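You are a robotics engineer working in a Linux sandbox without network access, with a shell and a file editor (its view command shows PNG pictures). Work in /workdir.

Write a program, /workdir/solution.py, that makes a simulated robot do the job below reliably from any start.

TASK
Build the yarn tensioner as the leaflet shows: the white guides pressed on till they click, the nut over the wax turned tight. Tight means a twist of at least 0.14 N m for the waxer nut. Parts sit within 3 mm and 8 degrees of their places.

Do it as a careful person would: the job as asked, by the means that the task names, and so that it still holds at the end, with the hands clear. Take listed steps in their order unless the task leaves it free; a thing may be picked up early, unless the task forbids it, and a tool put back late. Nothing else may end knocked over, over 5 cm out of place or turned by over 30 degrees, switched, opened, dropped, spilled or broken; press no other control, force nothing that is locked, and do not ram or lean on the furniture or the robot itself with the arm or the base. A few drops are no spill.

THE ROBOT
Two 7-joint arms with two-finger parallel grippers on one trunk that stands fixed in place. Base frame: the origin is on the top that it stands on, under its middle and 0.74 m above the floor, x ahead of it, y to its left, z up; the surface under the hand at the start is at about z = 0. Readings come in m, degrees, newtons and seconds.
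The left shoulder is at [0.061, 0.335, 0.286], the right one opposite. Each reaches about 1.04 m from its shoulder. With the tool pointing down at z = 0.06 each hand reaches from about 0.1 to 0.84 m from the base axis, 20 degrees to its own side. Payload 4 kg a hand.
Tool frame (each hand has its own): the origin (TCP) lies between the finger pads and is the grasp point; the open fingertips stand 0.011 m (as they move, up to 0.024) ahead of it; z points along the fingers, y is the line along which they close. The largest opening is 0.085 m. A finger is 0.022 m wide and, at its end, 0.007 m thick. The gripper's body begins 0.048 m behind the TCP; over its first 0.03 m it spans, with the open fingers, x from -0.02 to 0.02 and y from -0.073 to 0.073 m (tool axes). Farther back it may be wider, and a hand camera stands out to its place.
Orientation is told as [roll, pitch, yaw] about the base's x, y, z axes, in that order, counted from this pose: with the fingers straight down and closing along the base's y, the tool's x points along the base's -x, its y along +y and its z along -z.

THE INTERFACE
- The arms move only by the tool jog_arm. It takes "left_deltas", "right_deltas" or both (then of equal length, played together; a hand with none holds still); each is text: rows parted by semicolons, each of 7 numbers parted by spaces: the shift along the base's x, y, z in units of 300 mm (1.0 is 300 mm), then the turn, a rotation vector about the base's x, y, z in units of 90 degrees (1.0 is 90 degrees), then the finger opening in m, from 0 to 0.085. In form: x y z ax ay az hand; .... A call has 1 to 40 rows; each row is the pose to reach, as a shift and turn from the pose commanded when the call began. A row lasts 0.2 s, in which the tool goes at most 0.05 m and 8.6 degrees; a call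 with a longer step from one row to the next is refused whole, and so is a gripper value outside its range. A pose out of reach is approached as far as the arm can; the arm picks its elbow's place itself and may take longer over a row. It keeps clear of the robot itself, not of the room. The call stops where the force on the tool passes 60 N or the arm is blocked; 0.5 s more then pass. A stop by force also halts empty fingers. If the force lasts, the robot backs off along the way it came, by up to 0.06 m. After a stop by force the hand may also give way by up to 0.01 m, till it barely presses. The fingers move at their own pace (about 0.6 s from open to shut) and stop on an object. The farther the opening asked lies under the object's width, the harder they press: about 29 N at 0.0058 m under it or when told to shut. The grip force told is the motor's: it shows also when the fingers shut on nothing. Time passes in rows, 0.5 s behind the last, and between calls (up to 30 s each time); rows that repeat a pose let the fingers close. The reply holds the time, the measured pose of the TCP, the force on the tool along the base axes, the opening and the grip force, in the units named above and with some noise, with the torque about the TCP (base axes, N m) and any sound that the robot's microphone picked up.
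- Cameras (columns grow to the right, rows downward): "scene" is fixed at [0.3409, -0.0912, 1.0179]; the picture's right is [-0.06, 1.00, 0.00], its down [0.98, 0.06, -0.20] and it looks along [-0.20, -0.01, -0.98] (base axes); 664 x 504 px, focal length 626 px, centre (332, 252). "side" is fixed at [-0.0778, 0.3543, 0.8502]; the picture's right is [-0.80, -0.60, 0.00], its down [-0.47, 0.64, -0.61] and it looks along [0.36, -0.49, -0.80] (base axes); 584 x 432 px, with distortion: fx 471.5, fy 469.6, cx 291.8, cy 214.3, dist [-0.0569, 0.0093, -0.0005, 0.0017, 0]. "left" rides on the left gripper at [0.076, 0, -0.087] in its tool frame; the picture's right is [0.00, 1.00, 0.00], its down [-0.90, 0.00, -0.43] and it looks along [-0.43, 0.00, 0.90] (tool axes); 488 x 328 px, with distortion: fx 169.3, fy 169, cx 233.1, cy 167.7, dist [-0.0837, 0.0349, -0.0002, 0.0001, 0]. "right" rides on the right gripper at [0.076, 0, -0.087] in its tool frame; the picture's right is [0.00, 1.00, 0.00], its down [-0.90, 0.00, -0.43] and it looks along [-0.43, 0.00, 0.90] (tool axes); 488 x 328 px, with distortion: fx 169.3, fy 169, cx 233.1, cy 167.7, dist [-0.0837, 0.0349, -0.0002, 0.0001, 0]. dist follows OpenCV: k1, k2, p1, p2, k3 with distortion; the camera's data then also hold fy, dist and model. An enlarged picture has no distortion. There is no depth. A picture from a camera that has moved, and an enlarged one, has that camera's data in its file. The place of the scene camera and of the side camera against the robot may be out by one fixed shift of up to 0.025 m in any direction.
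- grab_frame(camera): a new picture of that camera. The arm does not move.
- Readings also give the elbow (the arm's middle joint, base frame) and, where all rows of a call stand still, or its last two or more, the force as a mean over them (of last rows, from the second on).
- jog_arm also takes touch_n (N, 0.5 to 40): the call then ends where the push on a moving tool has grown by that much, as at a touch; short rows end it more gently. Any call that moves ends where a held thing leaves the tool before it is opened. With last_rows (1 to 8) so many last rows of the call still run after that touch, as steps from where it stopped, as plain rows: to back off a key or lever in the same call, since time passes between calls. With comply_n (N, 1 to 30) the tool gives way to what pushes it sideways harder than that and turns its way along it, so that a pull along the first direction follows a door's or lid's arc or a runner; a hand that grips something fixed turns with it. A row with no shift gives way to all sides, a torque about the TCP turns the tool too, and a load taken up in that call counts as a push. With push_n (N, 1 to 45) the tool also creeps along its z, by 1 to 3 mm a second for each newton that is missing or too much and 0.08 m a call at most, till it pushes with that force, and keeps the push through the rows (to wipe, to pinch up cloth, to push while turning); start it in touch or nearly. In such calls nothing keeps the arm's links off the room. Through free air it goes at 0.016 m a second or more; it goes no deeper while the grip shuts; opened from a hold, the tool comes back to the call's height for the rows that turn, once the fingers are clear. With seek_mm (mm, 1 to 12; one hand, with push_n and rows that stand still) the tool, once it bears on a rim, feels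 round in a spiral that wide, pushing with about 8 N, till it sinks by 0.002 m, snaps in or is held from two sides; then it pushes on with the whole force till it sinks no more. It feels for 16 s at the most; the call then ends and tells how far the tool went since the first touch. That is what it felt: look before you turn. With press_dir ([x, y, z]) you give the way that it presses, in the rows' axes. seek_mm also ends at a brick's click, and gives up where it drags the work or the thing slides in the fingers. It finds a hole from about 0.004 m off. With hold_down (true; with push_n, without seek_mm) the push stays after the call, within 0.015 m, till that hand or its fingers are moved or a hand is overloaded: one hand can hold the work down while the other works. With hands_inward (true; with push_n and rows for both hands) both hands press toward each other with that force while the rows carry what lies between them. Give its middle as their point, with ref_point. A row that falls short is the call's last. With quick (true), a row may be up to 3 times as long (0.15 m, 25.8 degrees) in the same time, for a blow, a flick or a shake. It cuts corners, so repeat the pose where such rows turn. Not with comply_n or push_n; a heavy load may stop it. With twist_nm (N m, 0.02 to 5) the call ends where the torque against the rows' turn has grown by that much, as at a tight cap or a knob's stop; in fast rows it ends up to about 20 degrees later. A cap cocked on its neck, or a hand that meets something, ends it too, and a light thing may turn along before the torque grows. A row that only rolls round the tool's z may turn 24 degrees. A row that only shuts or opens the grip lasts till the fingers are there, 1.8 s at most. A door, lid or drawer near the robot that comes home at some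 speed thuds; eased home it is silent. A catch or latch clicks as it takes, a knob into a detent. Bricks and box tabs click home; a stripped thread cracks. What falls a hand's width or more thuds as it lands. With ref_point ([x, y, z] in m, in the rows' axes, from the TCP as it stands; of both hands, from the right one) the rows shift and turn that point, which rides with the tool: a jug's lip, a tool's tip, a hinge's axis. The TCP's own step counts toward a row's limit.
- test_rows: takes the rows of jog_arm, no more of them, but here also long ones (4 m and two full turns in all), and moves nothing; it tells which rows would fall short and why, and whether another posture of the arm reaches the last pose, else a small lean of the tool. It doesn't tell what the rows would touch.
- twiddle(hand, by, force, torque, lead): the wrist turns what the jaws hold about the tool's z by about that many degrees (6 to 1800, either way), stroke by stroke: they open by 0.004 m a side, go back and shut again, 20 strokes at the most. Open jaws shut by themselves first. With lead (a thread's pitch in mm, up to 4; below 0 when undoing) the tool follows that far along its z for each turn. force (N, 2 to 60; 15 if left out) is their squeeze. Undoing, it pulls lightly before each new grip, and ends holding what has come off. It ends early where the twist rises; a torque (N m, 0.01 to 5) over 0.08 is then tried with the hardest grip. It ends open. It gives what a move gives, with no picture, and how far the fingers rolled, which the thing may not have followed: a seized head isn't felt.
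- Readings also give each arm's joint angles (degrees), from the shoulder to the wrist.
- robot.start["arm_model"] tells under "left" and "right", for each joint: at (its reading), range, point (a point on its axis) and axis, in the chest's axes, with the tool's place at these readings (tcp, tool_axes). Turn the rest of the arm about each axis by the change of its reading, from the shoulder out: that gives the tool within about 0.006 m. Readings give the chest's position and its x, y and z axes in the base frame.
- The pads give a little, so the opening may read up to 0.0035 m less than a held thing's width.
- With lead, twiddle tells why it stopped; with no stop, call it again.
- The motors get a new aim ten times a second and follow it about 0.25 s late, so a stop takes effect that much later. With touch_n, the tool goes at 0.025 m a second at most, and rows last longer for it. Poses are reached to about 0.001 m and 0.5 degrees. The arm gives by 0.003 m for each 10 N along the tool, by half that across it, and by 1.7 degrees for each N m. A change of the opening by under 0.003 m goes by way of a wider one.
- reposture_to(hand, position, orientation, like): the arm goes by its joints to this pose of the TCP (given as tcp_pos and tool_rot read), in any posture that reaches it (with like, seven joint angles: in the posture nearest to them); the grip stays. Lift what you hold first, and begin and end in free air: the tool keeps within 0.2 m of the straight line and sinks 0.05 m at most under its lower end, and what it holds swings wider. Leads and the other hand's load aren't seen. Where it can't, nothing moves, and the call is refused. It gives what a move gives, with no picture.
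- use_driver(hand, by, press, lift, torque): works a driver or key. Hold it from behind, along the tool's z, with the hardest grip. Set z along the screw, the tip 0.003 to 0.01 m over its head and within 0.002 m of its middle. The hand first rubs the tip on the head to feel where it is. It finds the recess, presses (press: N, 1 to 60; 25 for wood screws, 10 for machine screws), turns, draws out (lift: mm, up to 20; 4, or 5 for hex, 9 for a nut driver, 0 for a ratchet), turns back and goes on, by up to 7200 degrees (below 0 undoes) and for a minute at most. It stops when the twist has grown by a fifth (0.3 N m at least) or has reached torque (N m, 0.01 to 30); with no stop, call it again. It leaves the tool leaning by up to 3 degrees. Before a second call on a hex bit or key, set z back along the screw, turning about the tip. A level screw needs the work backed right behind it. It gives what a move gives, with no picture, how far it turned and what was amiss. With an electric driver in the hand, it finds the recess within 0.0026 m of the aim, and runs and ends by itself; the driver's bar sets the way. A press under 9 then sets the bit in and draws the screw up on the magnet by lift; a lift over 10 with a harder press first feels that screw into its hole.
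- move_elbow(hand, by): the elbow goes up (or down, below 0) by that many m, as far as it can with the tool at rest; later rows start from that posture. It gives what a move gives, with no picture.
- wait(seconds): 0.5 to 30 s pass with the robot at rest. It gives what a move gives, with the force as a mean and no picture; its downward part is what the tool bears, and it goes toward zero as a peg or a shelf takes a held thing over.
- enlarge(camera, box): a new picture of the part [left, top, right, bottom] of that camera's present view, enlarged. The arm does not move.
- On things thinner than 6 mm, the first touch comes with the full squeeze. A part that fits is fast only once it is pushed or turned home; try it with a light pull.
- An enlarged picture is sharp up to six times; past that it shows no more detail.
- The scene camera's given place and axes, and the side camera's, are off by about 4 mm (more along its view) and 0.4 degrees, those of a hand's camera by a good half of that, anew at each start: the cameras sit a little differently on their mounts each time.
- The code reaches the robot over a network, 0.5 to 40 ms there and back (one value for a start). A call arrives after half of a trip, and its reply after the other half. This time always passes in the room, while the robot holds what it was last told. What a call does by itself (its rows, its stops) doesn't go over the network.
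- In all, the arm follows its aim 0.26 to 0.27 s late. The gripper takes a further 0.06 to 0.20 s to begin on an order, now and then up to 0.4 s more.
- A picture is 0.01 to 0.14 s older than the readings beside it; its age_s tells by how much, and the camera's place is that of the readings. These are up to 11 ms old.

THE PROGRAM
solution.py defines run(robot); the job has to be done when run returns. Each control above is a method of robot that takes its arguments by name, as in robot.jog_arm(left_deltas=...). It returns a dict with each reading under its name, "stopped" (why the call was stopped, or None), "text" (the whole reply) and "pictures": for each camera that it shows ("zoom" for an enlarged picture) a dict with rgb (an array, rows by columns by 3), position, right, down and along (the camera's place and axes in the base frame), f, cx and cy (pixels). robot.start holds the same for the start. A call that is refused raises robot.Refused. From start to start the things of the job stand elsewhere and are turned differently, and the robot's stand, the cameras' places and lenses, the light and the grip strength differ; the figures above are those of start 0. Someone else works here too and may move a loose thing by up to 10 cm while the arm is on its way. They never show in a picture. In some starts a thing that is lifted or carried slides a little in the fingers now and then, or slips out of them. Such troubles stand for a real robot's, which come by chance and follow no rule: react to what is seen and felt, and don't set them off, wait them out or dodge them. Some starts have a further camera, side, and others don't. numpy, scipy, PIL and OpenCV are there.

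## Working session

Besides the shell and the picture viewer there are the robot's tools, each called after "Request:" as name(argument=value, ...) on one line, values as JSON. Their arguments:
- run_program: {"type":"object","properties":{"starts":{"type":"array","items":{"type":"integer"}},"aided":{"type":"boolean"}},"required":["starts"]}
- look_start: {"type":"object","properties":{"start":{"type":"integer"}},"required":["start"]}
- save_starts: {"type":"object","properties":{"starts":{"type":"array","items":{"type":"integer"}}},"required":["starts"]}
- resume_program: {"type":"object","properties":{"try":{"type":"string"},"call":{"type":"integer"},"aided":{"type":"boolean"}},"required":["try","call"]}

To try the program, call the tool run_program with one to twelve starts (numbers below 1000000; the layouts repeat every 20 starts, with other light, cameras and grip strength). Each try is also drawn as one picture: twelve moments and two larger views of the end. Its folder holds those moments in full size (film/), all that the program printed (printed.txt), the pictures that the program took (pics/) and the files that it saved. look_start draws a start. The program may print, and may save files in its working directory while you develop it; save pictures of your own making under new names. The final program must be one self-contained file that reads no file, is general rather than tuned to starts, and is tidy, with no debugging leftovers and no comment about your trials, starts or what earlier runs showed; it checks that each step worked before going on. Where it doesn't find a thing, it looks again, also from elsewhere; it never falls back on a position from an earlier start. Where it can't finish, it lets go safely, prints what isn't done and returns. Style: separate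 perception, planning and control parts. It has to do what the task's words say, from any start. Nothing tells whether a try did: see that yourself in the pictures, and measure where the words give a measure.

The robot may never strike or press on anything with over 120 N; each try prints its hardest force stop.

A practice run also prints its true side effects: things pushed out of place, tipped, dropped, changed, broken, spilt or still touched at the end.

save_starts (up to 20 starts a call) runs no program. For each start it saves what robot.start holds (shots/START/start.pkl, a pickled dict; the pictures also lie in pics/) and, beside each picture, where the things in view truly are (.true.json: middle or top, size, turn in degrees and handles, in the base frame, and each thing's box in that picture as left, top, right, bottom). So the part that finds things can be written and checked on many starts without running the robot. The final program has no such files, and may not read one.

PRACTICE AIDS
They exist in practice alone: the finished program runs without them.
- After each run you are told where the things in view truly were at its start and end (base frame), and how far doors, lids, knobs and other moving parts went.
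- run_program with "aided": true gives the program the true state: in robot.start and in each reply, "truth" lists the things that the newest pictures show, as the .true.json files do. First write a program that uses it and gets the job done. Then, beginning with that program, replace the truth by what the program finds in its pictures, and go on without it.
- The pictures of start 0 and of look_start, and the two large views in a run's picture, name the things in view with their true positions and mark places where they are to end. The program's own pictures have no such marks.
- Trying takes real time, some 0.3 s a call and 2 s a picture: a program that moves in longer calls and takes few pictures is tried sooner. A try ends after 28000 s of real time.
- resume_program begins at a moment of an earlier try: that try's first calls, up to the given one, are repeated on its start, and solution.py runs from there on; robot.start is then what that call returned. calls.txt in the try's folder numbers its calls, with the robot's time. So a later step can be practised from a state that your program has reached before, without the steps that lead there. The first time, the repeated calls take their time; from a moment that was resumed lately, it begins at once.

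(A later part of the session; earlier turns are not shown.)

```bash
cd /workdir && cat dev/g_job.py | sed -n 1,480p
```

```text
# ======================================================================================
# The job
# ======================================================================================

TRIES = 12
SNUG, TIGHT, TWIST_RESERVE, TWIST_NOISE = 0.07, 0.14, 0.05, 0.03  # N m
TIGHTENING_STEP = 1.5
THREAD_PITCH = 1 * MM
DRAWN_BACK = 0.37
INNER_STATIONS = ((0.24, -25), (0.24, 0), (0.38, 0))
OUTER_STATIONS = ((0.38, 15), (0.24, 0), (0.24, -25))


class Job:
    """Builds the tensioner step by step. One arm works at a time while the other is parked."""

    def __init__(self, robot):
        self.link = Link(robot)
        self.arms = self.link.arms
        self.scene = Scene([IDENTITY.shifted(arm.kinematics.shoulder * [1, 1, 0])
                            for arm in self.arms.values()])
        self.arm, self.planners = self.arms["left"], planners_for(self.arms, self.scene)
        self.doubtful, self.lost_at = [], None
        self.visited, self.secured = set(), set()

    def build(self):
        self.get_bearings()
        for seat in STEPS:
            self.fill(seat)
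        for seat in self.inspect():
            self.scene.built.remove(seat)
            self.fill(seat)

    def withdraw(self):
        """Takes the working hand out of the way."""
        for _ in range(3):
            try:
                return self.go(self.planner.park)
            except Mishap:
                self.recover()

    # Moving about

    @property
    def planner(self):
        return self.planners[self.arm.hand]

    def take_stance(self):
        """Brings both arms into the planner's posture, while the room is still unknown.

        The wrists rise on that way, so the hands are first drawn back from under the shelf."""
        for arm in self.arms.values():
            with suppress(Astray):
                arm.shift(arm.aim.shifted([min(DRAWN_BACK - arm.aim.p[0], 0), 0, 0]), CARRY_STEP)
        for arm in 2 * list(self.arms.values()):  # At first, one may be in the other's way.
            stance = Pose(np.array([0.26, arm.kinematics.shoulder[1], 0.34]), facing(0))
            if np.linalg.norm(arm.aim.p - stance.p) > 0.01:
                with suppress(Mishap):
                    arm.reposture(stance)

    def use(self, hand):
        if hand != self.arm.hand:
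            self.go(self.planner.park)
            self.arm = self.arms[hand]

    def go(self, goal):
        """Takes the working hand to a pose by a free route, keeping the elbow up on the way."""
        arm = self.arm
        path = self.planner.route(arm.aim, goal, arm.width, arm.load)
        if path is None:
            arm.hindrances.append(goal)
            raise Mishap(f"the {arm.hand} arm has no free route")
        while path:
            stage = self.planner.stage(path, arm.posture_error()[0])
            arm.travel(stage)
            if arm.posture_error()[0] > 0.07:
                arm.raise_elbow()
            path = path[len(stage):]

    def go_to_view(self, point, distance, wish, hands=HANDS):
        """Aims the camera of either hand at a point; wish tells the cost of each direction."""
        options = []
        for hand in [self.arm.hand] if self.arm.load else hands:
            arm = self.arms[hand]
            found = self.planners[hand].viewpoint(arm.camera, point, distance, arm.aim, wish)
            if found:
                options.append((found[1] + 0.4 * (arm is not self.arm), hand, found[0]))
        if not options:
            raise Mishap("no hand can look at the place")
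        _, hand, pose = min(options, key=lambda option: option[0])
        self.use(hand)
        if self.arm.opening < OPEN and not self.arm.load:
            self.arm.open(OPEN)
        self.go(pose)

    def look_round(self, point, distance, zooms, count=2, slant=27, hands=HANDS):
        """Pictures of a point by one hand, from several sides at about that slant."""
        views, sides = [], []

        def wish(directions):
            cost = np.abs(angle_between(directions, UP) - slant) / 20
            for side in sides:
                cost += 2.5 * np.maximum(1 - angle_between(directions, side) / (1.3 * slant), 0)
            return cost

        for _ in range(count):
            self.go_to_view(point, distance, wish, [self.arm.hand] if views else hands)
            views += [self.arm.look(point, zoom) for zoom in zooms]
            sides.append(unit(views[-1].camera.p - point))
        return views

    # Finding things

    def get_bearings(self):
        """Finds the leaflet, the boards, the bed and the parts, and calibrates both cameras."""
        survey = self.survey_middle()
        self.planners = planners_for(self.arms, self.scene)
        for hand in HANDS:
            self.arm = self.arms[hand]
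            survey += self.survey_side()
            learn_bench_colour([view for view in survey if view.mount is self.arm.mount])
            self.go(self.planner.park)
        self.scene.boards = find_boards(survey, self.scene)
        self.scene.bed = find_bed(survey, self.scene)
        if not self.scene.bed:
            self.search_bench()
        for hand in HANDS[::-1]:
            self.calibrate(hand)
        self.doubtful = find_parts(survey, self.scene)

    def survey_middle(self):
        """Pictures of the middle of the bench, taken till they show the leaflet."""
        first = [arm.picture([0, 0, *arm.lens["rgb"].shape[1::-1]]) for arm in self.arms.values()]
        self.take_stance()
        views = []
        for y, height in ((0.125, 0.25), (0.2, 0.3), (0.14, 0.33)):
            for arm in self.arms.values():
                side = np.sign(arm.kinematics.shoulder[1])
                for x, lean in INNER_STATIONS:
                    station = Pose(np.array([x, side * y, height]), facing(0, lean))
                    with suppress(Astray):
                        arm.shift(station, TRAVEL_STEP)
                    views += self.wide_pictures(arm)
                learn_bench_colour([view for view in views if view.mount is arm.mount])
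            self.scene.leaflet = find_leaflet(first + views, self.scene)
            if self.scene.leaflet:
                return views
        raise Mishap("the leaflet is not to be seen")

    def survey_side(self):
        """Pictures of the working hand's side of the bench."""
        views, side = [], np.sign(self.arm.kinematics.shoulder[1])
        y = side * max(side * self.scene.leaflet.p[1] + 0.36, 0.28)
        for x, lean in OUTER_STATIONS:
            with suppress(Mishap):
                self.go(Pose(np.array([x, y, 0.25]), facing(0, lean)))
                views += self.wide_pictures(self.arm)
        return views

    @staticmethod
    def wide_pictures(arm):
        return [arm.picture([left, 0, left + 272, 183]) for left in (0, 200)]

    def calibrate(self, hand):
        """Learns how a hand's camera sits on its mount, from pictures of the bed."""
        mount = self.arms[hand].mount
        for _ in range(3):
            known = mount.error, mount.information
            with suppress(Mishap):
                middle = self.scene.bed.p + UP * 0.02
                views = self.look_round(middle, 0.24, (1.7, 3.5), 3, 30, [hand])
                self.measure_bed(views, calibrate=True)
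                mount.level = self.scene.bed.p[2]
                return
            mount.error, mount.information = known

    def measure_bed(self, views, screens=(), calibrate=False):
        """Takes the bed's pose from pictures; if they do not show it there, looks for it."""
        fit = fit_bed(views, self.scene, screens, calibrate)
        if fit.score > 0.35:
            self.scene.bed = fit.pose
            return
        self.arm.rise_to(0.2)
        found = find_bed(self.look_round(self.scene.bed.p, 0.36, [1.5], 3, 22), self.scene)
        if found:
            self.scene.bed = found
        else:
            self.search_bench()
        raise Mishap("the bed was not where it had been seen")

    def look_closely(self, point, credible):
        """Finds out what lies at a place, and enters it in the scene; returns it, or None."""
        scene = self.scene
        scene.loose = [part for part in scene.loose if np.linalg.norm(part.pose.p - point) > 0.012]
        kinds = [kind for kind in KINDS if any(seat.kind is kind and seat not in scene.built
                                               for seat in STEPS)]
        views = self.look_round(point, 0.2, [3.5])
        part = examine(point, views, scene, kinds, 2)
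        if part and part.credibility > 0.3 and part.pose.axis[2] < 0.995:
            views += self.look_along(part)
            part = examine(part.pose.p, views, scene, kinds, 3, 4)
        if not part or part.credibility < credible:
            return None
        if part.kind is WAX:
            part.pose = squared(part.pose, views)
        scene.loose = [other for other in scene.loose if not part.overlaps(other)] + [part]
        return part

    def look_along(self, part):
        """Slanting pictures of both ends of a part that does not stand upright."""
        views = []
        for end in (1, -1):
            side = unit(end * unit(part.pose.axis * [1, 1, 0]) + UP)
            self.go_to_view(part.pose.p, 0.2, lambda way: angle_between(way, side) / 10,
                            [self.arm.hand])
            views.append(self.arm.look(part.pose.p, 4))
        return views

    def search(self, point):
        """Looks anew at the surroundings of a place."""
        views = self.look_round(point * [1, 1, 0], 0.33, [1.7], 3, 22)
        before = self.scene.loose
        self.scene.loose = [part for part in before if np.linalg.norm(part.pose.p - point) > 0.13]
        self.doubtful = find_parts(views, self.scene)
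        self.scene.loose += [part for part in before if self.scene.missing(part.kind) > 0
                             and not any(part.overlaps(other) for other in self.scene.loose)]

    def search_bench(self):
        """Looks anew at the whole bench."""
        views, scene = [], self.scene
        for y, x in product(scene.leaflet.p[1] + np.array([0.45, 0.15, -0.15, -0.45]),
                            (0.15, scene.leaflet.p[0] - 0.07)):
            with suppress(Mishap):
                views += self.look_round(np.array([x, y, 0.0]), 0.36, [1.5], 2, 22)
        scene.boards = max(find_boards(views, scene), scene.boards, key=len)
        scene.bed = find_bed(views, scene) or scene.bed
        if not scene.bed:
            raise Mishap("the bed is not to be seen")
        scene.loose = []
        self.doubtful = find_parts(views, scene)

    def locate(self, seat):
        """A loose part for the seat, seen closely just now.

        It is sought ever more widely; a doubtful place gets only one look."""
        target = (self.scene.bed @ seat.pose).p
        for stage, credible in enumerate((0.42, 0.39, 0.36, 0.33)):
            lost_at, self.lost_at = self.lost_at, None
            if lost_at is not None:
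                self.search(lost_at)
            elif stage > 1:
                self.search_bench()
            known = sorted((part.pose.p for part in self.scene.loose if part.kind is seat.kind),
                           key=lambda place: np.linalg.norm(place - target))
            guesses = 2 * max(stage, lost_at is not None)
            for place in chain(known, (self.doubtful.pop(0) for _ in self.doubtful[:guesses])):
                part = self.look_closely(place, credible)
                if part and part.kind is seat.kind:
                    self.lost_at = None
                    return part
                if not part and stage == 0 and self.lost_at is None:
                    self.lost_at = place
                    if not guesses:
                        break
        raise Missing(f"no {seat.kind.name} is to be found")

    # Handling parts

    def fill(self, seat):
        """Does one step of the leaflet, mending what goes wrong, till it is seen to be done.

        A part that will not go home on its post is taken off and begun with anew."""
        misfits = searches = 0
        for _ in range(TRIES):
            try:
                perched = self.check(seat) if seat in self.visited else None
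                if perched and self.is_home(seat, perched):
                    self.scene.built.append(seat)
                    self.lost_at = None
                    return
                misfits = misfits + 1 if perched and seat.kind not in FASTENED else 0
                if misfits > 2:
                    self.relay(perched, seat)
                else:
                    self.attempt(seat, perched)
            except Missing:
                self.visited.add(seat)  # It may have fallen onto its post.
                searches += 1
                if searches > 2:
                    raise
            except Mishap as mishap:
                print(f"Trouble with {seat}: {mishap}.")
                self.recover()
        raise Mishap(f"{seat} did not go on in {TRIES} tries")

    def attempt(self, seat, perched):
        """Takes a part to its seat, or to a better place if it cannot go there at once.

        perched is the part if it is on its post already, but not yet home."""
        part, snaps = perched or self.locate(seat), self.link.snaps
        transfer = plan_fitting(self.planners, part, seat, self.arm.hand)
        if not transfer:
            return self.relay(part, seat)
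        if perched and seat.kind in FASTENED:
            part.pose = Pose(part.pose.p, (transfer.goal @ transfer.grasp.inverse()).R)
            self.pick(transfer)
        else:
            self.pick(transfer)
            self.lift()
            self.thread(seat)
        if seat.kind is GUIDE:
            self.press_home(seat, snaps)
        elif seat.kind is NUT:
            self.screw_tight(seat)
        self.let_go(seat.travel + SIGHTING)

    def relay(self, part, seat):
        """Puts a part on a free spot from which it can be taken to its seat."""
        transfer = plan_relay(self.planners, part, seat, self.arm.hand)
        if not transfer:
            raise Mishap("no hand can take it where it lies")
        self.pick(transfer)
        self.lift()
        self.set_down(self.way_to_rest([transfer.goal @ transfer.load.pose]) or transfer.goal)

    def pick(self, transfer):
        """Closes the fingers on a loose part, after a last look at it."""
        part = transfer.part
        self.use(transfer.hand)
        arm = self.arm
        self.lost_at = part.pose.p
        self.go(before(HOVER)(part.pose @ transfer.grasp))
        pose = fit_again(part, arm.look(part.pose.p, 4), self.scene)
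        self.scene.loose = [other for other in self.scene.loose if other is not part]
        if not pose:
            raise Mishap("it is no longer where it was seen")
        grasp = pose @ transfer.grasp
        self.scene.failed_grasps.append(grasp)
        arm.open(transfer.opening)
        arm.shift(before(0.03)(grasp))
        near = before(5 * MM)(grasp)
        path = between(arm.aim, near, SLOW_STEP) + between(near, grasp, 2 * FINE_STEP)
        if not arm.follow(path, touch_n=4):
            if np.linalg.norm(arm.aim.p - grasp.p) > 3 * MM:
                raise Mishap("the fingers met something on their way down")
            arm.glide(before(1 * MM)(arm.aim))
        arm.close_on(between_pads(Part(part.kind, arm.pose.inverse() @ grasp @ transfer.load.pose)))

    def lift(self):
        """Lifts the gripped part, and sees how it sits in the fingers."""
        arm = self.arm
        if not arm.glide(above(0.012)(arm.aim), SLOW_STEP, touch_n=8):
            raise Mishap("it does not come up")
        arm.shift(above(LIFT - 0.012)(arm.aim))
        self.measure_load()
        self.scene.failed_grasps.pop()

    def measure_load(self):
        arm = self.arm
        view = arm.look((arm.pose @ arm.load.pose).p, 3)
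        arm.load = fit_held(arm.load, view)
        if arm.load.credibility < 0.35:
            raise Mishap("it sits askew in the fingers")
        return view

    def way_to_rest(self, rests):
        """The tool pose that sets the load down at the first of these poses it can, or None."""
        options = (self.planner.setting_down(self.arm.load, rest, SLACK / 2) for rest in rests)
        return next((goal for goal, _ in filter(None, options)
                     if self.planner.leads_to(above(HOVER)(goal), self.arm.width)), None)

    def set_down(self, goal):
        """Puts the held part on the bench, which it meets with the tool at about this pose."""
        arm = self.arm
        self.go(above(HOVER)(goal))
        arm.shift(above(0.011)(goal))
        arm.glide(above(-9 * MM)(goal), FINE_STEP, touch_n=2.5)
        self.scene.loose.append(Part(arm.load.kind, arm.pose @ arm.load.pose))
        self.let_go(HOVER)
        self.lost_at = None

    def let_go(self, rise):
        arm = self.arm
        arm.open(arm.width + LET_GO_PLAY)
        arm.shift(above(rise)(arm.aim))

    def seated(self, seat):
        """The tool pose that holds the load in its seat, turned as little as can be."""
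        arm = self.arm
        home = self.scene.bed @ seat.pose
        x, y, _ = home.R.T @ (arm.aim @ arm.load.pose).R[:, 0]
        yaw = np.degrees(np.arctan2(y, x))
        yaw = 90 * round(yaw / 90) if seat.kind is WAX else yaw
        return home @ spun(yaw) @ arm.load.pose.inverse()

    def thread(self, seat):
        """Brings the held part over its post and lowers it onto it."""
        arm = self.arm
        found = self.planner.fitting(seat, arm.load, SLACK)
        if not found:
            raise Mishap("it cannot go to its seat as it is held")
        drop = (found[0] @ arm.load.pose).p[2] - (self.scene.bed @ seat.pose).p[2]
        self.go(above(seat.travel + SIGHTING - drop)(found[0]))
        self.lost_at = (self.scene.bed @ seat.pose).p
        self.visited.add(seat)
        views = [arm.look(self.lost_at, 1.5)]
        self.measure_bed(views, [(seat.kind.shape, arm.pose @ arm.load.pose)])
        for across, along, spin in ((0, 0, 0), (0, 0, 0), (2, 0, 4), (-2, 0, -4), (0, 2, 8),
                                    (0, -2, -8)):
            arm.shift(above(seat.travel + 0.01)(self.seated(seat)))
            views = views[:1] + [self.measure_load(), arm.look(self.lost_at, 1.5)]
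            self.measure_bed(views, [(seat.kind.shape, arm.pose @ arm.load.pose)])
            home = self.seated(seat)
            home = home.shifted((np.cross(home.R[:, 1], UP) * across + home.R[:, 1] * along) * MM)
            if seat.kind is WAX:
                home = home @ arm.load.pose @ spun(spin) @ arm.load.pose.inverse()
            if self.lower(seat, home, drop):
                return
            arm.shift(above(seat.travel + 0.01)(home), SLOW_STEP)
            views = []
        raise Mishap("its hole does not find the post")

    def lower(self, seat, home, drop):
        """Lowers the held part along its post; tells whether it got far enough down."""
        arm = self.arm
        arm.shift(above(seat.travel + 4 * MM)(home), SLOW_STEP)
        if seat.kind is NUT:
            return self.start_nut(seat, home)
        entered = above(seat.travel - (13 if seat.kind in (WAX, COVER) else 6) * MM)(home)
        if not arm.glide(entered, FINE_STEP, touch_n=5):
            return False
        if seat.kind is not GUIDE:
            arm.glide(above(drop)(home), 2 * FINE_STEP, touch_n=7)
        return True

    def press_home(self, seat, snaps):
        """Presses the held guide down till it snaps; snaps is how many were heard before."""
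        arm, home = self.arm, self.seated(seat)
        for force in (9, 14, 20):
            arm.glide(above(-7 * MM)(home), FINE_STEP, touch_n=force)
            arm.ease()
            if self.link.snaps > snaps:
                break
        if self.link.snaps == snaps and not arm.is_held_down():
            raise Mishap("it does not snap on")
        self.secured.add(seat)

    def start_nut(self, seat, home):
        """Sets the held nut on its stud and turns it; tells whether the thread has caught."""
        arm = self.arm
        if arm.glide(above(seat.travel - 4 * MM)(home), FINE_STEP, touch_n=3):
            return False
        start = arm.aim
        self.turn_nut(self.stroke(seat), twist_nm=SNUG)
        if not arm.is_held_down():
            return False
        self.regrip_nut(start)
        return True

    def screw_tight(self, seat):
        """Runs the held nut down stroke by stroke, then tightens it by measure."""
        start, stroke, reserve = self.arm.aim, self.stroke(seat), TWIST_RESERVE
        for _ in range(int((seat.travel / THREAD_PITCH + 2) * 360 / stroke)):
            snug = not self.turn_nut(stroke, twist_nm=SNUG)
            self.regrip_nut(start)
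            if snug and self.tighten(stroke, reserve):
                return self.secured.add(seat)
            if snug:
                reserve = max(0.6 * reserve, 0.3 * TWIST_RESERVE)
                self.regrip_nut(start)
        raise Mishap("it does not get tight")

    def tighten(self, room, reserve):
        """Turns the snug nut on in small steps; tells whether it has got tight.

        While the twist seems to be over tight by the reserve, it is read again and again, till
        its mean is tight beyond the noise. The twist dips where the pads slip over a corner."""
        for _ in np.arange(TIGHTENING_STEP, min(room, 70), TIGHTENING_STEP):
```

```bash
cd /workdir && cat dev/g_job.py | sed -n 480,1000p
```

```text
        for _ in np.arange(TIGHTENING_STEP, min(room, 70), TIGHTENING_STEP):
            self.turn_nut(TIGHTENING_STEP)
            twists = [self.arm.twist(self.nut_axis())]
            while np.mean(twists) > TIGHT + reserve:
                if len(twists) > 3 and (np.mean(twists) - TIGHT
                                        > 4 * TWIST_NOISE / np.sqrt(len(twists))):
                    return True
                self.arm.rest()
                twists.append(self.arm.twist(self.nut_axis()))
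        return False

    def nut_axis(self):
        return (self.arm.aim @ self.arm.load.pose).p

    def stroke(self, seat):
        """How many degrees the held nut can be turned before the fingers take a new hold."""
        height = (self.scene.bed @ seat.pose).p[2] - self.nut_axis()[2]
        degrees = self.planner.free_turn(seat, above(height)(self.arm.aim))
        if degrees < 30:
            raise Mishap("the hand has no room to turn it")
        return degrees

    def turn_nut(self, degrees, **guards):
        """Turns the held nut clockwise, following its thread; False if that was stopped."""
        axis, angles = self.nut_axis(), np.linspace(0, degrees, int(np.ceil(degrees / 4)) + 1)[1:]
        return self.arm.follow([about(axis, angle, THREAD_PITCH * angle / 360) @ self.arm.aim
                                for angle in angles], **guards)

    def regrip_nut(self, start):
        """Lets the nut go, turns the hand back to the way it faced at start, and grips again."""
        arm, nut, axis = self.arm, self.arm.load, self.nut_axis()
        degrees = turn_size(start.R, arm.aim.R)
        arm.open(nut.kind.width + LET_GO_PLAY)
        angles = np.linspace(0, degrees, int(degrees / ROW_TURN) + 2)[1:]
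        if not arm.follow([about(axis, -angle) @ arm.aim for angle in angles], touch_n=6):
            raise Mishap("the fingers met something as they turned back")
        arm.close_on(nut)

    # Checking and mending

    def check(self, seat):
        """The seat's part if it is on its post, else None."""
        place = (self.scene.bed @ seat.pose).p
        for slant in (42, 30):
            views = self.look_round(place, 0.2, (1.5, 3.5), 1, slant)
            self.measure_bed(views)
            part = find_on_post(seat, views[1:], self.scene)
            if part:
                return part
        self.visited.discard(seat)
        self.secured.discard(seat)
        return None

    def is_home(self, seat, part):
        rise = (part.pose.p - (self.scene.bed @ seat.pose).p)[2]
        return (abs(rise) < 2.5 * MM and angle_between(part.pose.axis, UP) < 7
                and (seat in self.secured or seat.kind not in FASTENED))

    def inspect(self):
        """The posts' topmost seats that a last look at the whole bed does not show filled."""
        seats = list({seat.x: seat for seat in STEPS}.values())
        with suppress(Mishap):
            views = self.look_round(self.scene.bed.p + UP * 0.03, 0.27, [1.7], 2, 35)
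            self.measure_bed(views)
            found = {seat: find_on_post(seat, views, self.scene) for seat in seats}
            return [seat for seat, part in found.items() if not (part and self.is_home(seat, part))]
        return seats

    def recover(self):
        """Gets the working hand empty and into free air, in a posture that the planner knows."""
        arm = self.arm
        with suppress(Mishap):
            if arm.load and not arm.is_held_down():
                self.put_aside()
        if arm.load or arm.dropped_at is not None:
            self.lost_at = arm.pose.p if arm.dropped_at is None else arm.dropped_at
            arm.dropped_at = None
        with suppress(Mishap):
            arm.open(min(max(arm.width, arm.opening) + LET_GO_PLAY, OPEN))
            arm.rise_to(0.13)
        with suppress(Mishap):
            if not arm.posture_error()[1] < 70:
                arm.rise_to(0.35)
                arm.reposture(self.planner.park)

    def put_aside(self):
        """Sets the held part on a free spot, or failing that on what is under it."""
        arm = self.arm
        arm.rise_to(0.13)
        if goal := self.way_to_rest(sum(resting_places(self.scene, arm.load.kind, arm.aim.p), [])):
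            with suppress(Mishap):
                self.set_down(goal)
        if arm.load:
            arm.glide(above(-arm.aim.p[2])(arm.aim), SLOW_STEP, touch_n=2.5)


def run(robot):
    job = Job(robot)
    try:
        job.build()
    except Mishap as mishap:
        print(f"Giving up: {mishap}.")
    job.withdraw()
    for seat in STEPS:
        if seat not in job.scene.built:
            print(f"Not done: {seat}.")
```

```bash
cd /workdir && sed -n 1150,1620p solution.py
```

```text
        length, along = np.linalg.norm(span, axis=1), unit(span)
        bend = (length ** 2 - self.upper ** 2 - self.fore ** 2) / (2 * self.upper * self.fore)
        lift = np.arccos(np.clip((self.upper ** 2 + length ** 2 - self.fore ** 2)
                                 / (2 * self.upper * length), -1, 1))[:, None]
        above = unit(UP - along * along[:, 2:])
        swing = np.reshape(np.radians(swivel), (-1, 1))
        out = np.cos(swing) * above + np.sin(swing) * np.cross(along, above)
        upper = np.cos(lift) * along + np.sin(lift) * out
        a1, a2 = self._aim(upper, along)
        fore = np.einsum("nij,ni->nj", self._chain([a1, a2]), span - self.upper * upper)
        a3 = np.degrees(np.arctan2(fore[:, 1], fore[:, 0]))
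        a4 = np.degrees(np.arccos(np.clip(bend, -1, 1)))
        rest = np.swapaxes(self._chain([a1, a2, a3, a4]), 1, 2) @ R @ self.flange.T
        a5, a6 = self._aim(rest[:, :, 2], np.array([[1.0, 0, 0]]))
        rest = np.swapaxes(self._chain([a5, a6]), 1, 2) @ rest
        a7 = np.degrees(np.arctan2(rest[:, 1, 0], rest[:, 0, 0]))
        joints = np.column_stack([a1, a2, a3, a4, a5, a6, a7]) * self.sign
        joints[np.abs(bend) > 1] = np.nan
        return joints

    @staticmethod
    def _aim(direction, ahead):
        """Pan and tilt that point a z axis along direction, panning toward ahead."""
        side = np.where(np.sum(direction[:, :2] * ahead[:, :2], axis=1) < 0, -1.0, 1.0)
        return (np.degrees(np.arctan2(side * direction[:, 1], side * direction[:, 0])),
                side * np.degrees(np.arccos(np.clip(direction[:, 2], -1, 1))))

    def margin(self, joints):
        """Each joint's distance from its nearer limit, negative where out of reach."""
        gaps = np.minimum(joints - self.limits[:, 0], self.limits[:, 1] - joints)
        return np.nan_to_num(gaps, nan=-180.0)



def facing(yaw, lean=0.0):
    """The tool pointing down with its camera toward yaw; lean lifts the camera's side."""
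    return turn(UP, yaw) @ turn([0, 1, 0], -lean) @ FLIP.R


def between(start, goal, step):
    """Poses on the straight way to goal, at most step apart, without start."""
    twist = twist_between(start, goal)
    count = int(max(1, np.ceil(np.linalg.norm(twist[:3]) / step - 1e-6),
                    np.ceil(np.degrees(np.linalg.norm(twist[3:])) / ROW_TURN)))
    return [nudged(start, twist * (i + 1) / count) for i in range(count)]


@lru_cache(maxsize=None)
def holds(kind, pitch):
    """The ways for the pads to hold a part across its width, pitched so far off its axis.

    They are (cost, tool pose in the part's frame) pairs, best first; the pads close along y and
    stop short of the part's far end. If nothing else does, their corners serve."""
    low, high = np.array(kind.band) * MM
    band, tip = np.outer(np.linspace(low, high, 61), UP), fingertip(kind.width)
    R, way, down = facing(0, pitch), np.sign(pitch) or 1.0, -1 if abs(pitch) <= 90 else 1
    corners = np.array([[-11 * MM, 0, tip], [11 * MM, 0, tip]]) @ R.T
    span, (ahead, _, deep) = np.ptp(corners[:, 0]), np.max(corners * [way, 0, down], axis=0)
    usual = [span / 2] + [span - 4 * MM, kind.body.radius - 1.7 * MM, 6 * MM] * bool(pitch)
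    for reaches in (usual, [span + 2.2 * MM, span, span - 2.7 * MM]):
        found = []
        for reach, short in product(reaches, (1.5, 2.2, 3, 4.5, 6, 7, 8.5, 11, 15, 20)):
            tool = Pose(np.array([way * (reach - ahead), 0,
                                  down * (kind.body.top - short * MM - deep)]), R)
            x, _, z = tool.local(band).T
            covered = (np.abs(x) < 10.5 * MM) & (z < tip) & (z > tip - 37 * MM)
            length = covered.mean() * (high - low)
            if length > 5.4 * MM:
                shallow = max(6 * MM - (tip - z[covered].min()), 0)
                found.append((16 * MM / min(length, 20 * MM) + 60 * abs(x[covered].mean())
                              - 5 * short * MM + 400 * shallow, tool))
        if found:
            break
    return sorted(found, key=lambda hold: hold[0])


def end_holds(kind, side):
    """The ways for the pads to pinch a part from end to end, told as by holds()."""
    R, tip = frame_about([1, 0, 0], [0, side, 0]), fingertip(2 * kind.body.top)
    depths = kind.body.radius - 2.5 * MM, kind.body.radius / 2, 1 * MM
    found = [(1 + 0.3 * i + 100 * abs(aside), Pose(R @ [aside, 0, depth - tip], R))
             for i, depth in enumerate(depths) for aside in np.array([0, 4, -4, 8, -8]) * MM]
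    return sorted(found, key=lambda hold: hold[0])


@dataclass
class Grip:
    """A family of grasps on a part: each of the holds at each of the spins about its axis."""
    cost: float
    holds: list
    spins: list


def grips_on(part, endwise=False):
    """The families of grasps on a part, cheapest first; those from end to end only if asked."""
    kind, grips, flips = part.kind, [], [IDENTITY]
    if kind.reversible and part.pose.axis[2] < 0.5:
        flips.append(FLIP)
    for flip in flips:
        pose = part.pose @ flip
        level = np.cross(UP, pose.axis) if abs(pose.axis[2]) < 0.995 else pose.R[:, 1]
        first = np.degrees(np.arctan2(-level @ pose.R[:, 0], level @ pose.R[:, 1]))
        spins = [flip @ spun(first + spin) for spin in np.arange(0, 360, YAW_STEP)]
        grips += [Grip(abs(pitch) / 20 + 0.3 * (pitch < 0), holds(kind, pitch), spins)
                  for pitch in PITCHES if holds(kind, pitch)]
        if endwise and abs(pose.axis[2]) < 0.85:
            grips += [Grip(8.0, end_holds(kind, side), spins) for side in (1, -1)]
    return sorted(grips, key=lambda grip: grip.cost)


@lru_cache(maxsize=None)
def hand_skin(opening):
    """Points on the fingers and on the rest of the hand, in the tool frame."""
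    blocks = finger_blocks(opening)
    return (np.concatenate([block.skin(5.6 * MM) for block in blocks[:4]]),
            np.concatenate([block.skin(12 * MM) for block in (*blocks[4:], *HAND_BODY)]))


def above(height):
    """The function that raises a tool pose."""
    return lambda tool: tool.shifted(UP * height)


def before(distance):
    """The function that draws a grasp back the way that the hand comes to it."""
    return lambda tool: tool.shifted(unit(UP - tool.axis) * distance)


def too_flat(tools):
    """Infinite for each tool pose that leans too far to work with, else zero."""
    return np.where(angle_between([tool.axis for tool in tools], -UP) > STEEPEST_TILT, np.inf, 0.0)


def about(axis, degrees, sink=0.0):
    """The motion that turns clockwise about the upright line through a point, and sinks."""
    return Pose(axis - UP * sink, turn(UP, -degrees)) @ IDENTITY.shifted(-axis)


@dataclass
class Transfer:
    """One hand's way to take a part and put it elsewhere.

    grasp is the tool's pose in the part's frame. load is the part in the tool frame, where one
    that is alike at both ends may be counted the other way round. goal is where the tool lets go.
    """
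    hand: str
    part: Part
    grasp: Pose
    opening: float
    load: Part
    goal: Pose
    cost: float


class Planner:
    """Finds poses and routes for one arm that keep clear of the scene and of the parked arm.

    hindrances are tool poses that the arm was sent to in vain."""

    def __init__(self, hand, kinematics, hindrances, scene):
        self.hand, self.kinematics, self.hindrances = hand, kinematics, hindrances
        self.scene, self.neighbour, self.side = scene, [], np.sign(kinematics.shoulder[1])
        poses = [Pose(kinematics.shoulder * [1, 1, 0] + 0.2 * heading(way) + 0.44 * UP, facing(way))
                 for way in self.side * np.arange(75, -16, -15)]
        self.park = poses[np.argmax(self.room_for(poses, OPEN, scene.room()))]

    def parked_body(self):
        """The arm at its parking place, as obstacles for the other one."""
        elbow, wrist, _, _ = (row[0] for row in self.kinematics.forward(self.joints([self.park])))
        solids = [(block, self.park) for block in (*finger_blocks(OPEN), *HAND_BODY)]
        for a, b in ((self.kinematics.shoulder, elbow), (elbow, wrist), (wrist, self.park.p)):
            end = np.linalg.norm(b - a) / MM + (45 if b is not self.park.p else -130)
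            solids.append((Lathe([(0, -45), (50, -45), (50, end), (0, end)]),
                           Pose(a, frame_about(b - a))))
        return [(solid, pose, 15 * MM) for solid, pose in solids]

    def joints(self, tools):
        return self.kinematics.inverse([tool.p for tool in tools], [tool.R for tool in tools])

    def strain(self, tools):
        """How awkward each tool pose is for the arm; infinite where it is out of reach."""
        margins = self.kinematics.margin(self.joints(tools))
        crossing = np.maximum([-self.side * tool.p[1] - 0.05 for tool in tools], 0)
        strain = np.maximum(1 - margins / EASY_MARGINS, 0).sum(axis=1) + 4 * crossing
        return np.where(np.all(margins > LEAST_MARGINS, axis=1), strain, np.inf)

    def room_for(self, tools, opening, obstacles, load=None):
        """The clearance of the arm, its hand and its load at each tool pose."""
        elbow, wrist, p, R = self.kinematics.forward(self.joints(tools))
        obstacles, (fingers, body) = obstacles + self.neighbour, hand_skin(round(opening, 3))
        feet = [(ARM_FOOT, at, KEEP_OUT) for at in self.scene.feet]
        upper = self.kinematics.shoulder * 0.6 + elbow * 0.4
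        links = np.concatenate([np.linspace(a, b, 10, axis=1) for a, b in (
            (upper, elbow), (elbow, wrist), (wrist, p - 0.17 * R[:, :, 2]))], axis=1)
        least = clearance(obstacles, links, LINK_RADIUS)
        clouds = [(fingers, 0.0, obstacles), (body, 3 * MM, obstacles + feet),
                  (PALM, LINK_RADIUS, feet)] + ([(load.skin[::2], 0.0, obstacles)] if load else [])
        for cloud, radius, solids in clouds:
            least = clearance(solids, p[:, None] + cloud @ np.swapaxes(R, 1, 2), radius, least)
        for pose in self.hindrances:
            apart = np.linalg.norm(p - pose.p, axis=1) + 1.5 * MM * turn_size(R, pose.R)
            least = np.minimum(least, apart - HINDRANCE_SIZE)
        return least

    def _ranked(self, tools, costs, ways, obstacles, limit=np.inf, slack=0.0):
        """Yields the index and cost of each tool pose whose ways are all free, cheapest first.

        Each way is a function that gives a pose for a tool pose, and the opening there; slack is
        how much of the obstacles' gaps may be used up."""
        costs = costs + self.strain(tools)
        order = [i for i in np.argsort(costs) if costs[i] < limit]
        for batch in np.split(np.array(order, int), [2, 8, 24]):
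            for way, opening in ways:
                if len(batch):
                    batch = batch[np.isfinite(self.strain([way(tools[i]) for i in batch]))]
                if len(batch):
                    batch = batch[self.room_for([way(tools[i]) for i in batch], opening,
                                                obstacles) > -slack]
            yield from zip(batch, costs[batch])

    def take(self, part, grasps, limit, slack):
        """The best of these grasps (tool poses in the part's frame), as (index, cost, opening)."""
        pose = self.scene.resting(part.kind, part.pose)
        pose = pose if abs(pose.p[2] - part.pose.p[2]) < 4.5 * MM else part.pose
        tools, width = [pose @ grasp for grasp in grasps], Part(part.kind, grasps[0].inverse()).span
        axes = np.array([tool.R[2, 1:] for tool in tools])
        costs = 2.5 * (1 + axes[:, 1]) + 1.5 * np.abs(axes[:, 0]) + too_flat(tools)
        for failed in self.scene.failed_grasps:
            if np.linalg.norm(failed.p - pose.p) < 0.035:
                costs += 2.0 * (np.abs([tool.R[:, 1] @ failed.R[:, 1] for tool in tools]) > 0.9)
        tips = np.array(list(product((-11 * MM, 11 * MM), (-width / 2, width / 2),
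                                     [fingertip(width)])))
        tips = np.array([tool.apply(tips) for tool in tools])
        costs[clearance(self.scene.ground(), tips) < -slack] = np.inf
        for play, extra in ((16 * MM, 0.0), (7 * MM - slack, 0.5)):
            ways = [(above(0), width), (above(LIFT), width)] + [
                (before(back), width + play) for back in (0, 0.012, 0.028, HOVER)]
            for index, cost in self._ranked(tools, costs + extra, ways,
                                            self.scene.obstacles(but=part), limit, slack):
                return index, cost, width + play
        return None

    def can_take(self, part, grip, slack):
        return any(self.take(part, [spin @ hold for spin in grip.spins], np.inf, slack)
                   for _, hold in grip.holds)

    def put(self, load, tools, rise, slack):
        """The best of these tool poses for letting the load go, with its cost, or None.

        The hand comes straight down from rise above, and leaves the same way."""
        ways = [(above(0), load.span)] + [(above(height), load.span + LET_GO_PLAY)
                                          for height in (0, 0.015, 0.04, rise)]
        ranked = self._ranked(tools, too_flat(tools), ways, self.scene.obstacles(), slack=slack)
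        return next(((tools[index], cost) for index, cost in ranked), None)

    def turning(self, seat, tool, slack):
        """Tool poses clockwise round the seated nut from this one, and how awkward each is."""
        axis = (self.scene.bed @ seat.pose).p
        tools = [about(axis, yaw) @ tool for yaw in range(0, 360, YAW_STEP)]
        strain = self.strain(tools) + too_flat(tools)
        strain += self.strain([tool.shifted(UP * (seat.travel + HOVER)) for tool in tools])
        free = np.flatnonzero(np.isfinite(strain))
        if len(free):
            gaps = self.room_for([tools[i] for i in free], NUT.width + LET_GO_PLAY,
                                 self.scene.obstacles())
            strain[free[gaps < 1 * MM - slack]] = np.inf
        return tools, strain

    def free_turn(self, seat, tool):
        """How many degrees of a stroke the hand has room for, from this pose at the seated nut."""
        strain = self.turning(seat, tool, 3 * MM)[1][1:LONGEST_STROKE + 1]
        return YAW_STEP * int(np.cumprod(np.isfinite(strain)).sum())

    def fitting(self, seat, load, slack=0.0):
        """The tool pose that sets the load in its seat, and its cost; None if there is none.

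        For the nut it is the pose from which the best stroke begins. Loose-fitting parts may be
        let go a little above their seats."""
        home, grasp = self.scene.bed @ seat.pose, load.pose.inverse()
        if seat.kind is NUT:
            tools, strain = self.turning(seat, home @ grasp, slack)
            cost, first = min((np.roll(strain, -i)[:steps + 1].mean() + 12 / steps, i)
                              for i in range(len(tools)) for steps in range(3, LONGEST_STROKE + 1))
            return (tools[first], cost) if np.isfinite(cost) else None
        yaws = np.arange(0, 360, 90 if seat.kind is WAX else YAW_STEP)
        for drop in (0.0,) if seat.kind is GUIDE else sorted({0.6 * MM, 2.5 * MM, 3 * slack} - {0}):
            tools = [(home @ spun(yaw) @ grasp).shifted(UP * drop) for yaw in yaws]
            best = self.put(load, tools, seat.travel + SIGHTING, slack * (seat.kind is GUIDE))
            if best:
                return best[0], best[1] + 150 * drop
        return None

    def setting_down(self, load, rest, slack=0.0):
        """The tool pose that holds the load just over rest, along its axis, and its cost."""
        across = UP if load.endwise else np.cross([0, 1, 0], load.pose.axis)
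        grasp = Pose(load.pose.p, frame_about(load.pose.axis, across)).inverse()
        return self.put(load, [above(SLACK)(rest @ spun(spin) @ grasp)
                               for spin in np.arange(0, 360, 2 * YAW_STEP)], HOVER, slack)

    def transfer(self, part, grips, placing, limit=np.inf, slack=0.0):
        """The cheapest way to take a part and let it go as placing(planner, load) finds, or None.

        A family of grasps is first tried drawn back from the part, where it needs less room."""
        best = None
        for grip in grips:
            least, clear = grip.holds[0]
            clear = clear.shifted(-clear.axis * 0.02)
            spare = limit - grip.cost - least
            if spare <= 0 or not self.take(part, [s @ clear for s in grip.spins], spare, slack):
                continue
            if part.kind is not WAX and not placing(self, Part(part.kind, clear.inverse())):
                continue
            for cost, hold in grip.holds:
                found = self._transfer_by(part, grip.spins, hold, placing, grip.cost + cost, limit,
                                          slack)
                if found:
                    best, limit = found, found.cost
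                    break
        return best

    def _transfer_by(self, part, spins, hold, placing, cost, limit, slack):
        """The transfer by one hold, or None; the wax roll's spin counts at both of its ends."""
        spins, kind = list(spins), part.kind
        for _ in range(6 if kind is WAX else 1):
            taken = self.take(part, [spin @ hold for spin in spins], limit - cost, slack)
            if not taken:
                break
            spin = spins.pop(taken[0])
            load = Part(kind, hold.inverse() @ Pose(np.zeros(3), frame_about(
                UP, spin.R[0] if kind is WAX else [1, 0, 0])))
            placed = placing(self, load)
            if placed and cost + taken[1] + placed[1] < limit and all(
                    self.leads_to(stop, taken[2])
                    for stop in (before(HOVER)(part.pose @ spin @ hold), above(HOVER)(placed[0]))):
                return Transfer(self.hand, part, spin @ hold, taken[2], load, placed[0],
                                cost + taken[1] + placed[1])
        return None

    def viewpoint(self, camera, point, distance, start, wish):
        """The tool pose that best aims the camera (given in the tool frame) at a point.

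        wish tells how much it costs to look from each direction. Returns (pose, cost) or None."""
        tools = [Pose(point - R @ (camera.p + distance * camera.axis), R)
                 for yaw, lean in product(range(0, 360, 20), (-30, -15, 0, 15, 30, 50, 70))
                 for R in [facing(yaw, lean)]]
        costs = wish(-np.array([tool.R @ camera.axis for tool in tools]))
        costs += np.nan_to_num(np.abs(self.joints(tools) - self.joints([start])).max(axis=1)) / 300
        costs += [20 * max(0.12 - tool.p[0], 0) for tool in tools]
        ways, best = [(above(-0.012), OPEN), (above(0), OPEN)], None
        for spare, extra in ((ROUTE_GAPS[0], 0.0), (0.0, 1.0)):
            ranked = self._ranked(tools, costs + extra, ways, self.scene.obstacles(),
                                  best[1] if best else np.inf, -spare)
            best = next(((tools[index], cost) for index, cost in islice(ranked, 12)
                         if self.leads_to(tools[index], OPEN)), best)
        return best

    def leads_to(self, tool, opening):
        """Whether a plain route joins a pose to the parking place, and so to all such poses."""
        return self._plain_route(self.park, tool, opening, None, ROUTE_GAPS[-1]) is not None

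    def route(self, start, goal, opening, load=None):
        """Tool poses, a row apart, on a free way between two poses; None if there is none."""
        def plain(a, b):
            paths = (self._plain_route(a, b, opening, load, gap) for gap in ROUTE_GAPS)
            return next((path for path in paths if path is not None), None)

        if (direct := plain(start, goal)) is not None:
            return direct
        if (out := plain(start, self.park)) and (back := plain(self.park, goal)):
            return out + back
        return self._roundabout_route(start, goal, opening, load, ROUTE_GAPS[-1])

    def stage(self, path, astray):
        """The start of a path, for which an elbow that is so far astray keeps off the walls.

        The robot lets the elbow drift, and does so fast where the wrist is nearly straight."""
        joints = self.joints(path)
        drift = np.cumsum(np.where(np.abs(joints[:, 5]) < STRAIGHT_WRIST, 35 * MM, 6 * MM))
        elbows = self.kinematics.forward(joints)[0]
        room = clearance(self.scene.walls(), elbows[:, None], LINK_RADIUS, enough=0.2)
        return path[:max(np.cumprod(astray + drift < room).sum(), 1)]

    def _plain_route(self, start, goal, opening, load, gap):
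        """A way up, across and down again, if need be by the free space before the robot."""
        detours = [[Pose(np.array([0.33, self.side * y, 0.3]), facing(0))] for y in (0.3, 0.1)]
        for detour, height in product([[]] + detours, (0.0, 0.1, 0.14, 0.2, 0.27, 0.34)):
            first, last = (pose.shifted(UP * max(height - pose.p[2], 0)) for pose in (start, goal))
            path = self._through([start, first, *detour, last, goal], opening, load, gap)
            if path is not None:
                return path
        return None

    def _roundabout_route(self, start, goal, opening, load, gap):
        """The shortest way found by free poses that are strewn round both ends and between."""
        random, middle = np.random.default_rng(0), Pose(np.array([0.3, 0, 0.25]), facing(0))
        stops = [nudged(pose, random.normal([0, 0, size / 2, 0, 0, 0],
                                            size * np.array([1, 1.5, 1, 2, 2, 8])))
                 for pose, size in [*product((start, goal), (0.025, 0.05, 0.1)), (middle, 0.15)]
                 for _ in range(60)]
        stops = [stop for stop, strain in zip(stops, self.strain(stops)) if np.isfinite(strain)]
        gaps = self.room_for(stops, opening, self.scene.obstacles(), load)
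        stops = [start, goal] + [stop for stop, room in zip(stops, gaps) if room > gap]
        joints = self.joints(stops) * [3, 3, 2, 2, 1, 1, 0.5]
        lengths = np.nan_to_num(1 + np.linalg.norm(joints[:, None] - joints, axis=2) ** 1.2)
        legs = {}
        for _ in range(150):
            onward, order = dijkstra(lengths, indices=1, return_predecessors=True)[1], [0]
            while order[-1] > 1 or order == [0]:
                order.append(onward[order[-1]])
            if order[-1] < 0:
                break
            for a, b in zip(order, order[1:]):
                if (a, b) not in legs:
                    legs[a, b] = self._through([stops[a], stops[b]], opening, load, gap)
                if legs[a, b] is None:
                    lengths[a, b] = lengths[b, a] = 0
                    break
            else:
                return [pose for leg in zip(order, order[1:]) for pose in legs[leg]]
        return None

    def _through(self, stops, opening, load, gap):
        """Tool poses, a row apart, from stop to stop; None if they are not free."""
        joints = self.joints(stops)
        margins = self.kinematics.margin(joints)
        if np.isnan(joints).any() or np.any(margins < margins[[0, -1]].min(axis=0, initial=1)):
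            return None
        path = [pose for a, b in zip(joints, joints[1:])
                for pose in self._leg(a, b, CARRY_STEP if load else TRAVEL_STEP)]
        return path if self._is_free(stops[:1] + path, opening, load, gap) else None

    def _leg(self, start, goal, step):
        """Tool poses along the straight way between two sets of joint angles, then a pause."""
        _, _, p, R = self.kinematics.forward(np.linspace(start, goal, 60))
        rows = np.maximum(np.linalg.norm(np.diff(p, axis=0), axis=1) / step,
                          turn_size(R[1:], R[:-1]) / ROW_TURN)
        rows = np.concatenate([[0], np.cumsum(rows)])
        marks = np.linspace(0, rows[-1], int(np.ceil(rows[-1] - 1e-3)) + 1)[1:]
        shares = np.interp(marks, rows, np.linspace(0, 1, 60))
        if not len(shares):
            return []
        _, _, p, R = self.kinematics.forward(start + np.outer([*shares, 1.0], goal - start))
        return [Pose(*pair) for pair in zip(p, R)]

    def _is_free(self, path, opening, load, gap):
        """Whether a path keeps a gap; near its ends, as much room as they have is enough."""
        poses = path[:1] + [pose for a, b in zip(path, path[1:])
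                            for pose in (nudged(a, twist_between(a, b) / 2), b)]
        if np.isnan(self.joints(poses)).any():
            return False
        steps = [np.linalg.norm(twist_between(a, b) * LEVER) for a, b in zip(poses, poses[1:])]
        gone, obstacles = np.concatenate([[0], np.cumsum(steps)]), self.scene.obstacles()
        ends = self.room_for([path[0], path[-1]], opening, obstacles, load)
        wanted = np.minimum(ends[0] + 0.12 * gone, ends[1] + 0.12 * (gone[-1] - gone))
        wanted = np.minimum(wanted, gap) - 1.5 * MM
        return all((self.room_for(poses[i::4], opening, obstacles, load) > wanted[i::4]).all()
                   for i in range(min(4, len(poses))))


def planners_for(arms, scene):
    planners = {hand: Planner(hand, arm.kinematics, arm.hindrances, scene)
                for hand, arm in arms.items()}
    for hand, other in (HANDS, HANDS[::-1]):
        planners[hand].neighbour = planners[other].parked_body()
    return planners


def free_spots(scene, near):
    """Level places with room for a part, within reach of both arms, nearest to a point first."""
    spots = np.array([[x, y, 0.0] for x, y in product(np.arange(0.2, 0.5, 0.025),
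                                                      np.arange(-0.3, 0.31, 0.025))])
```

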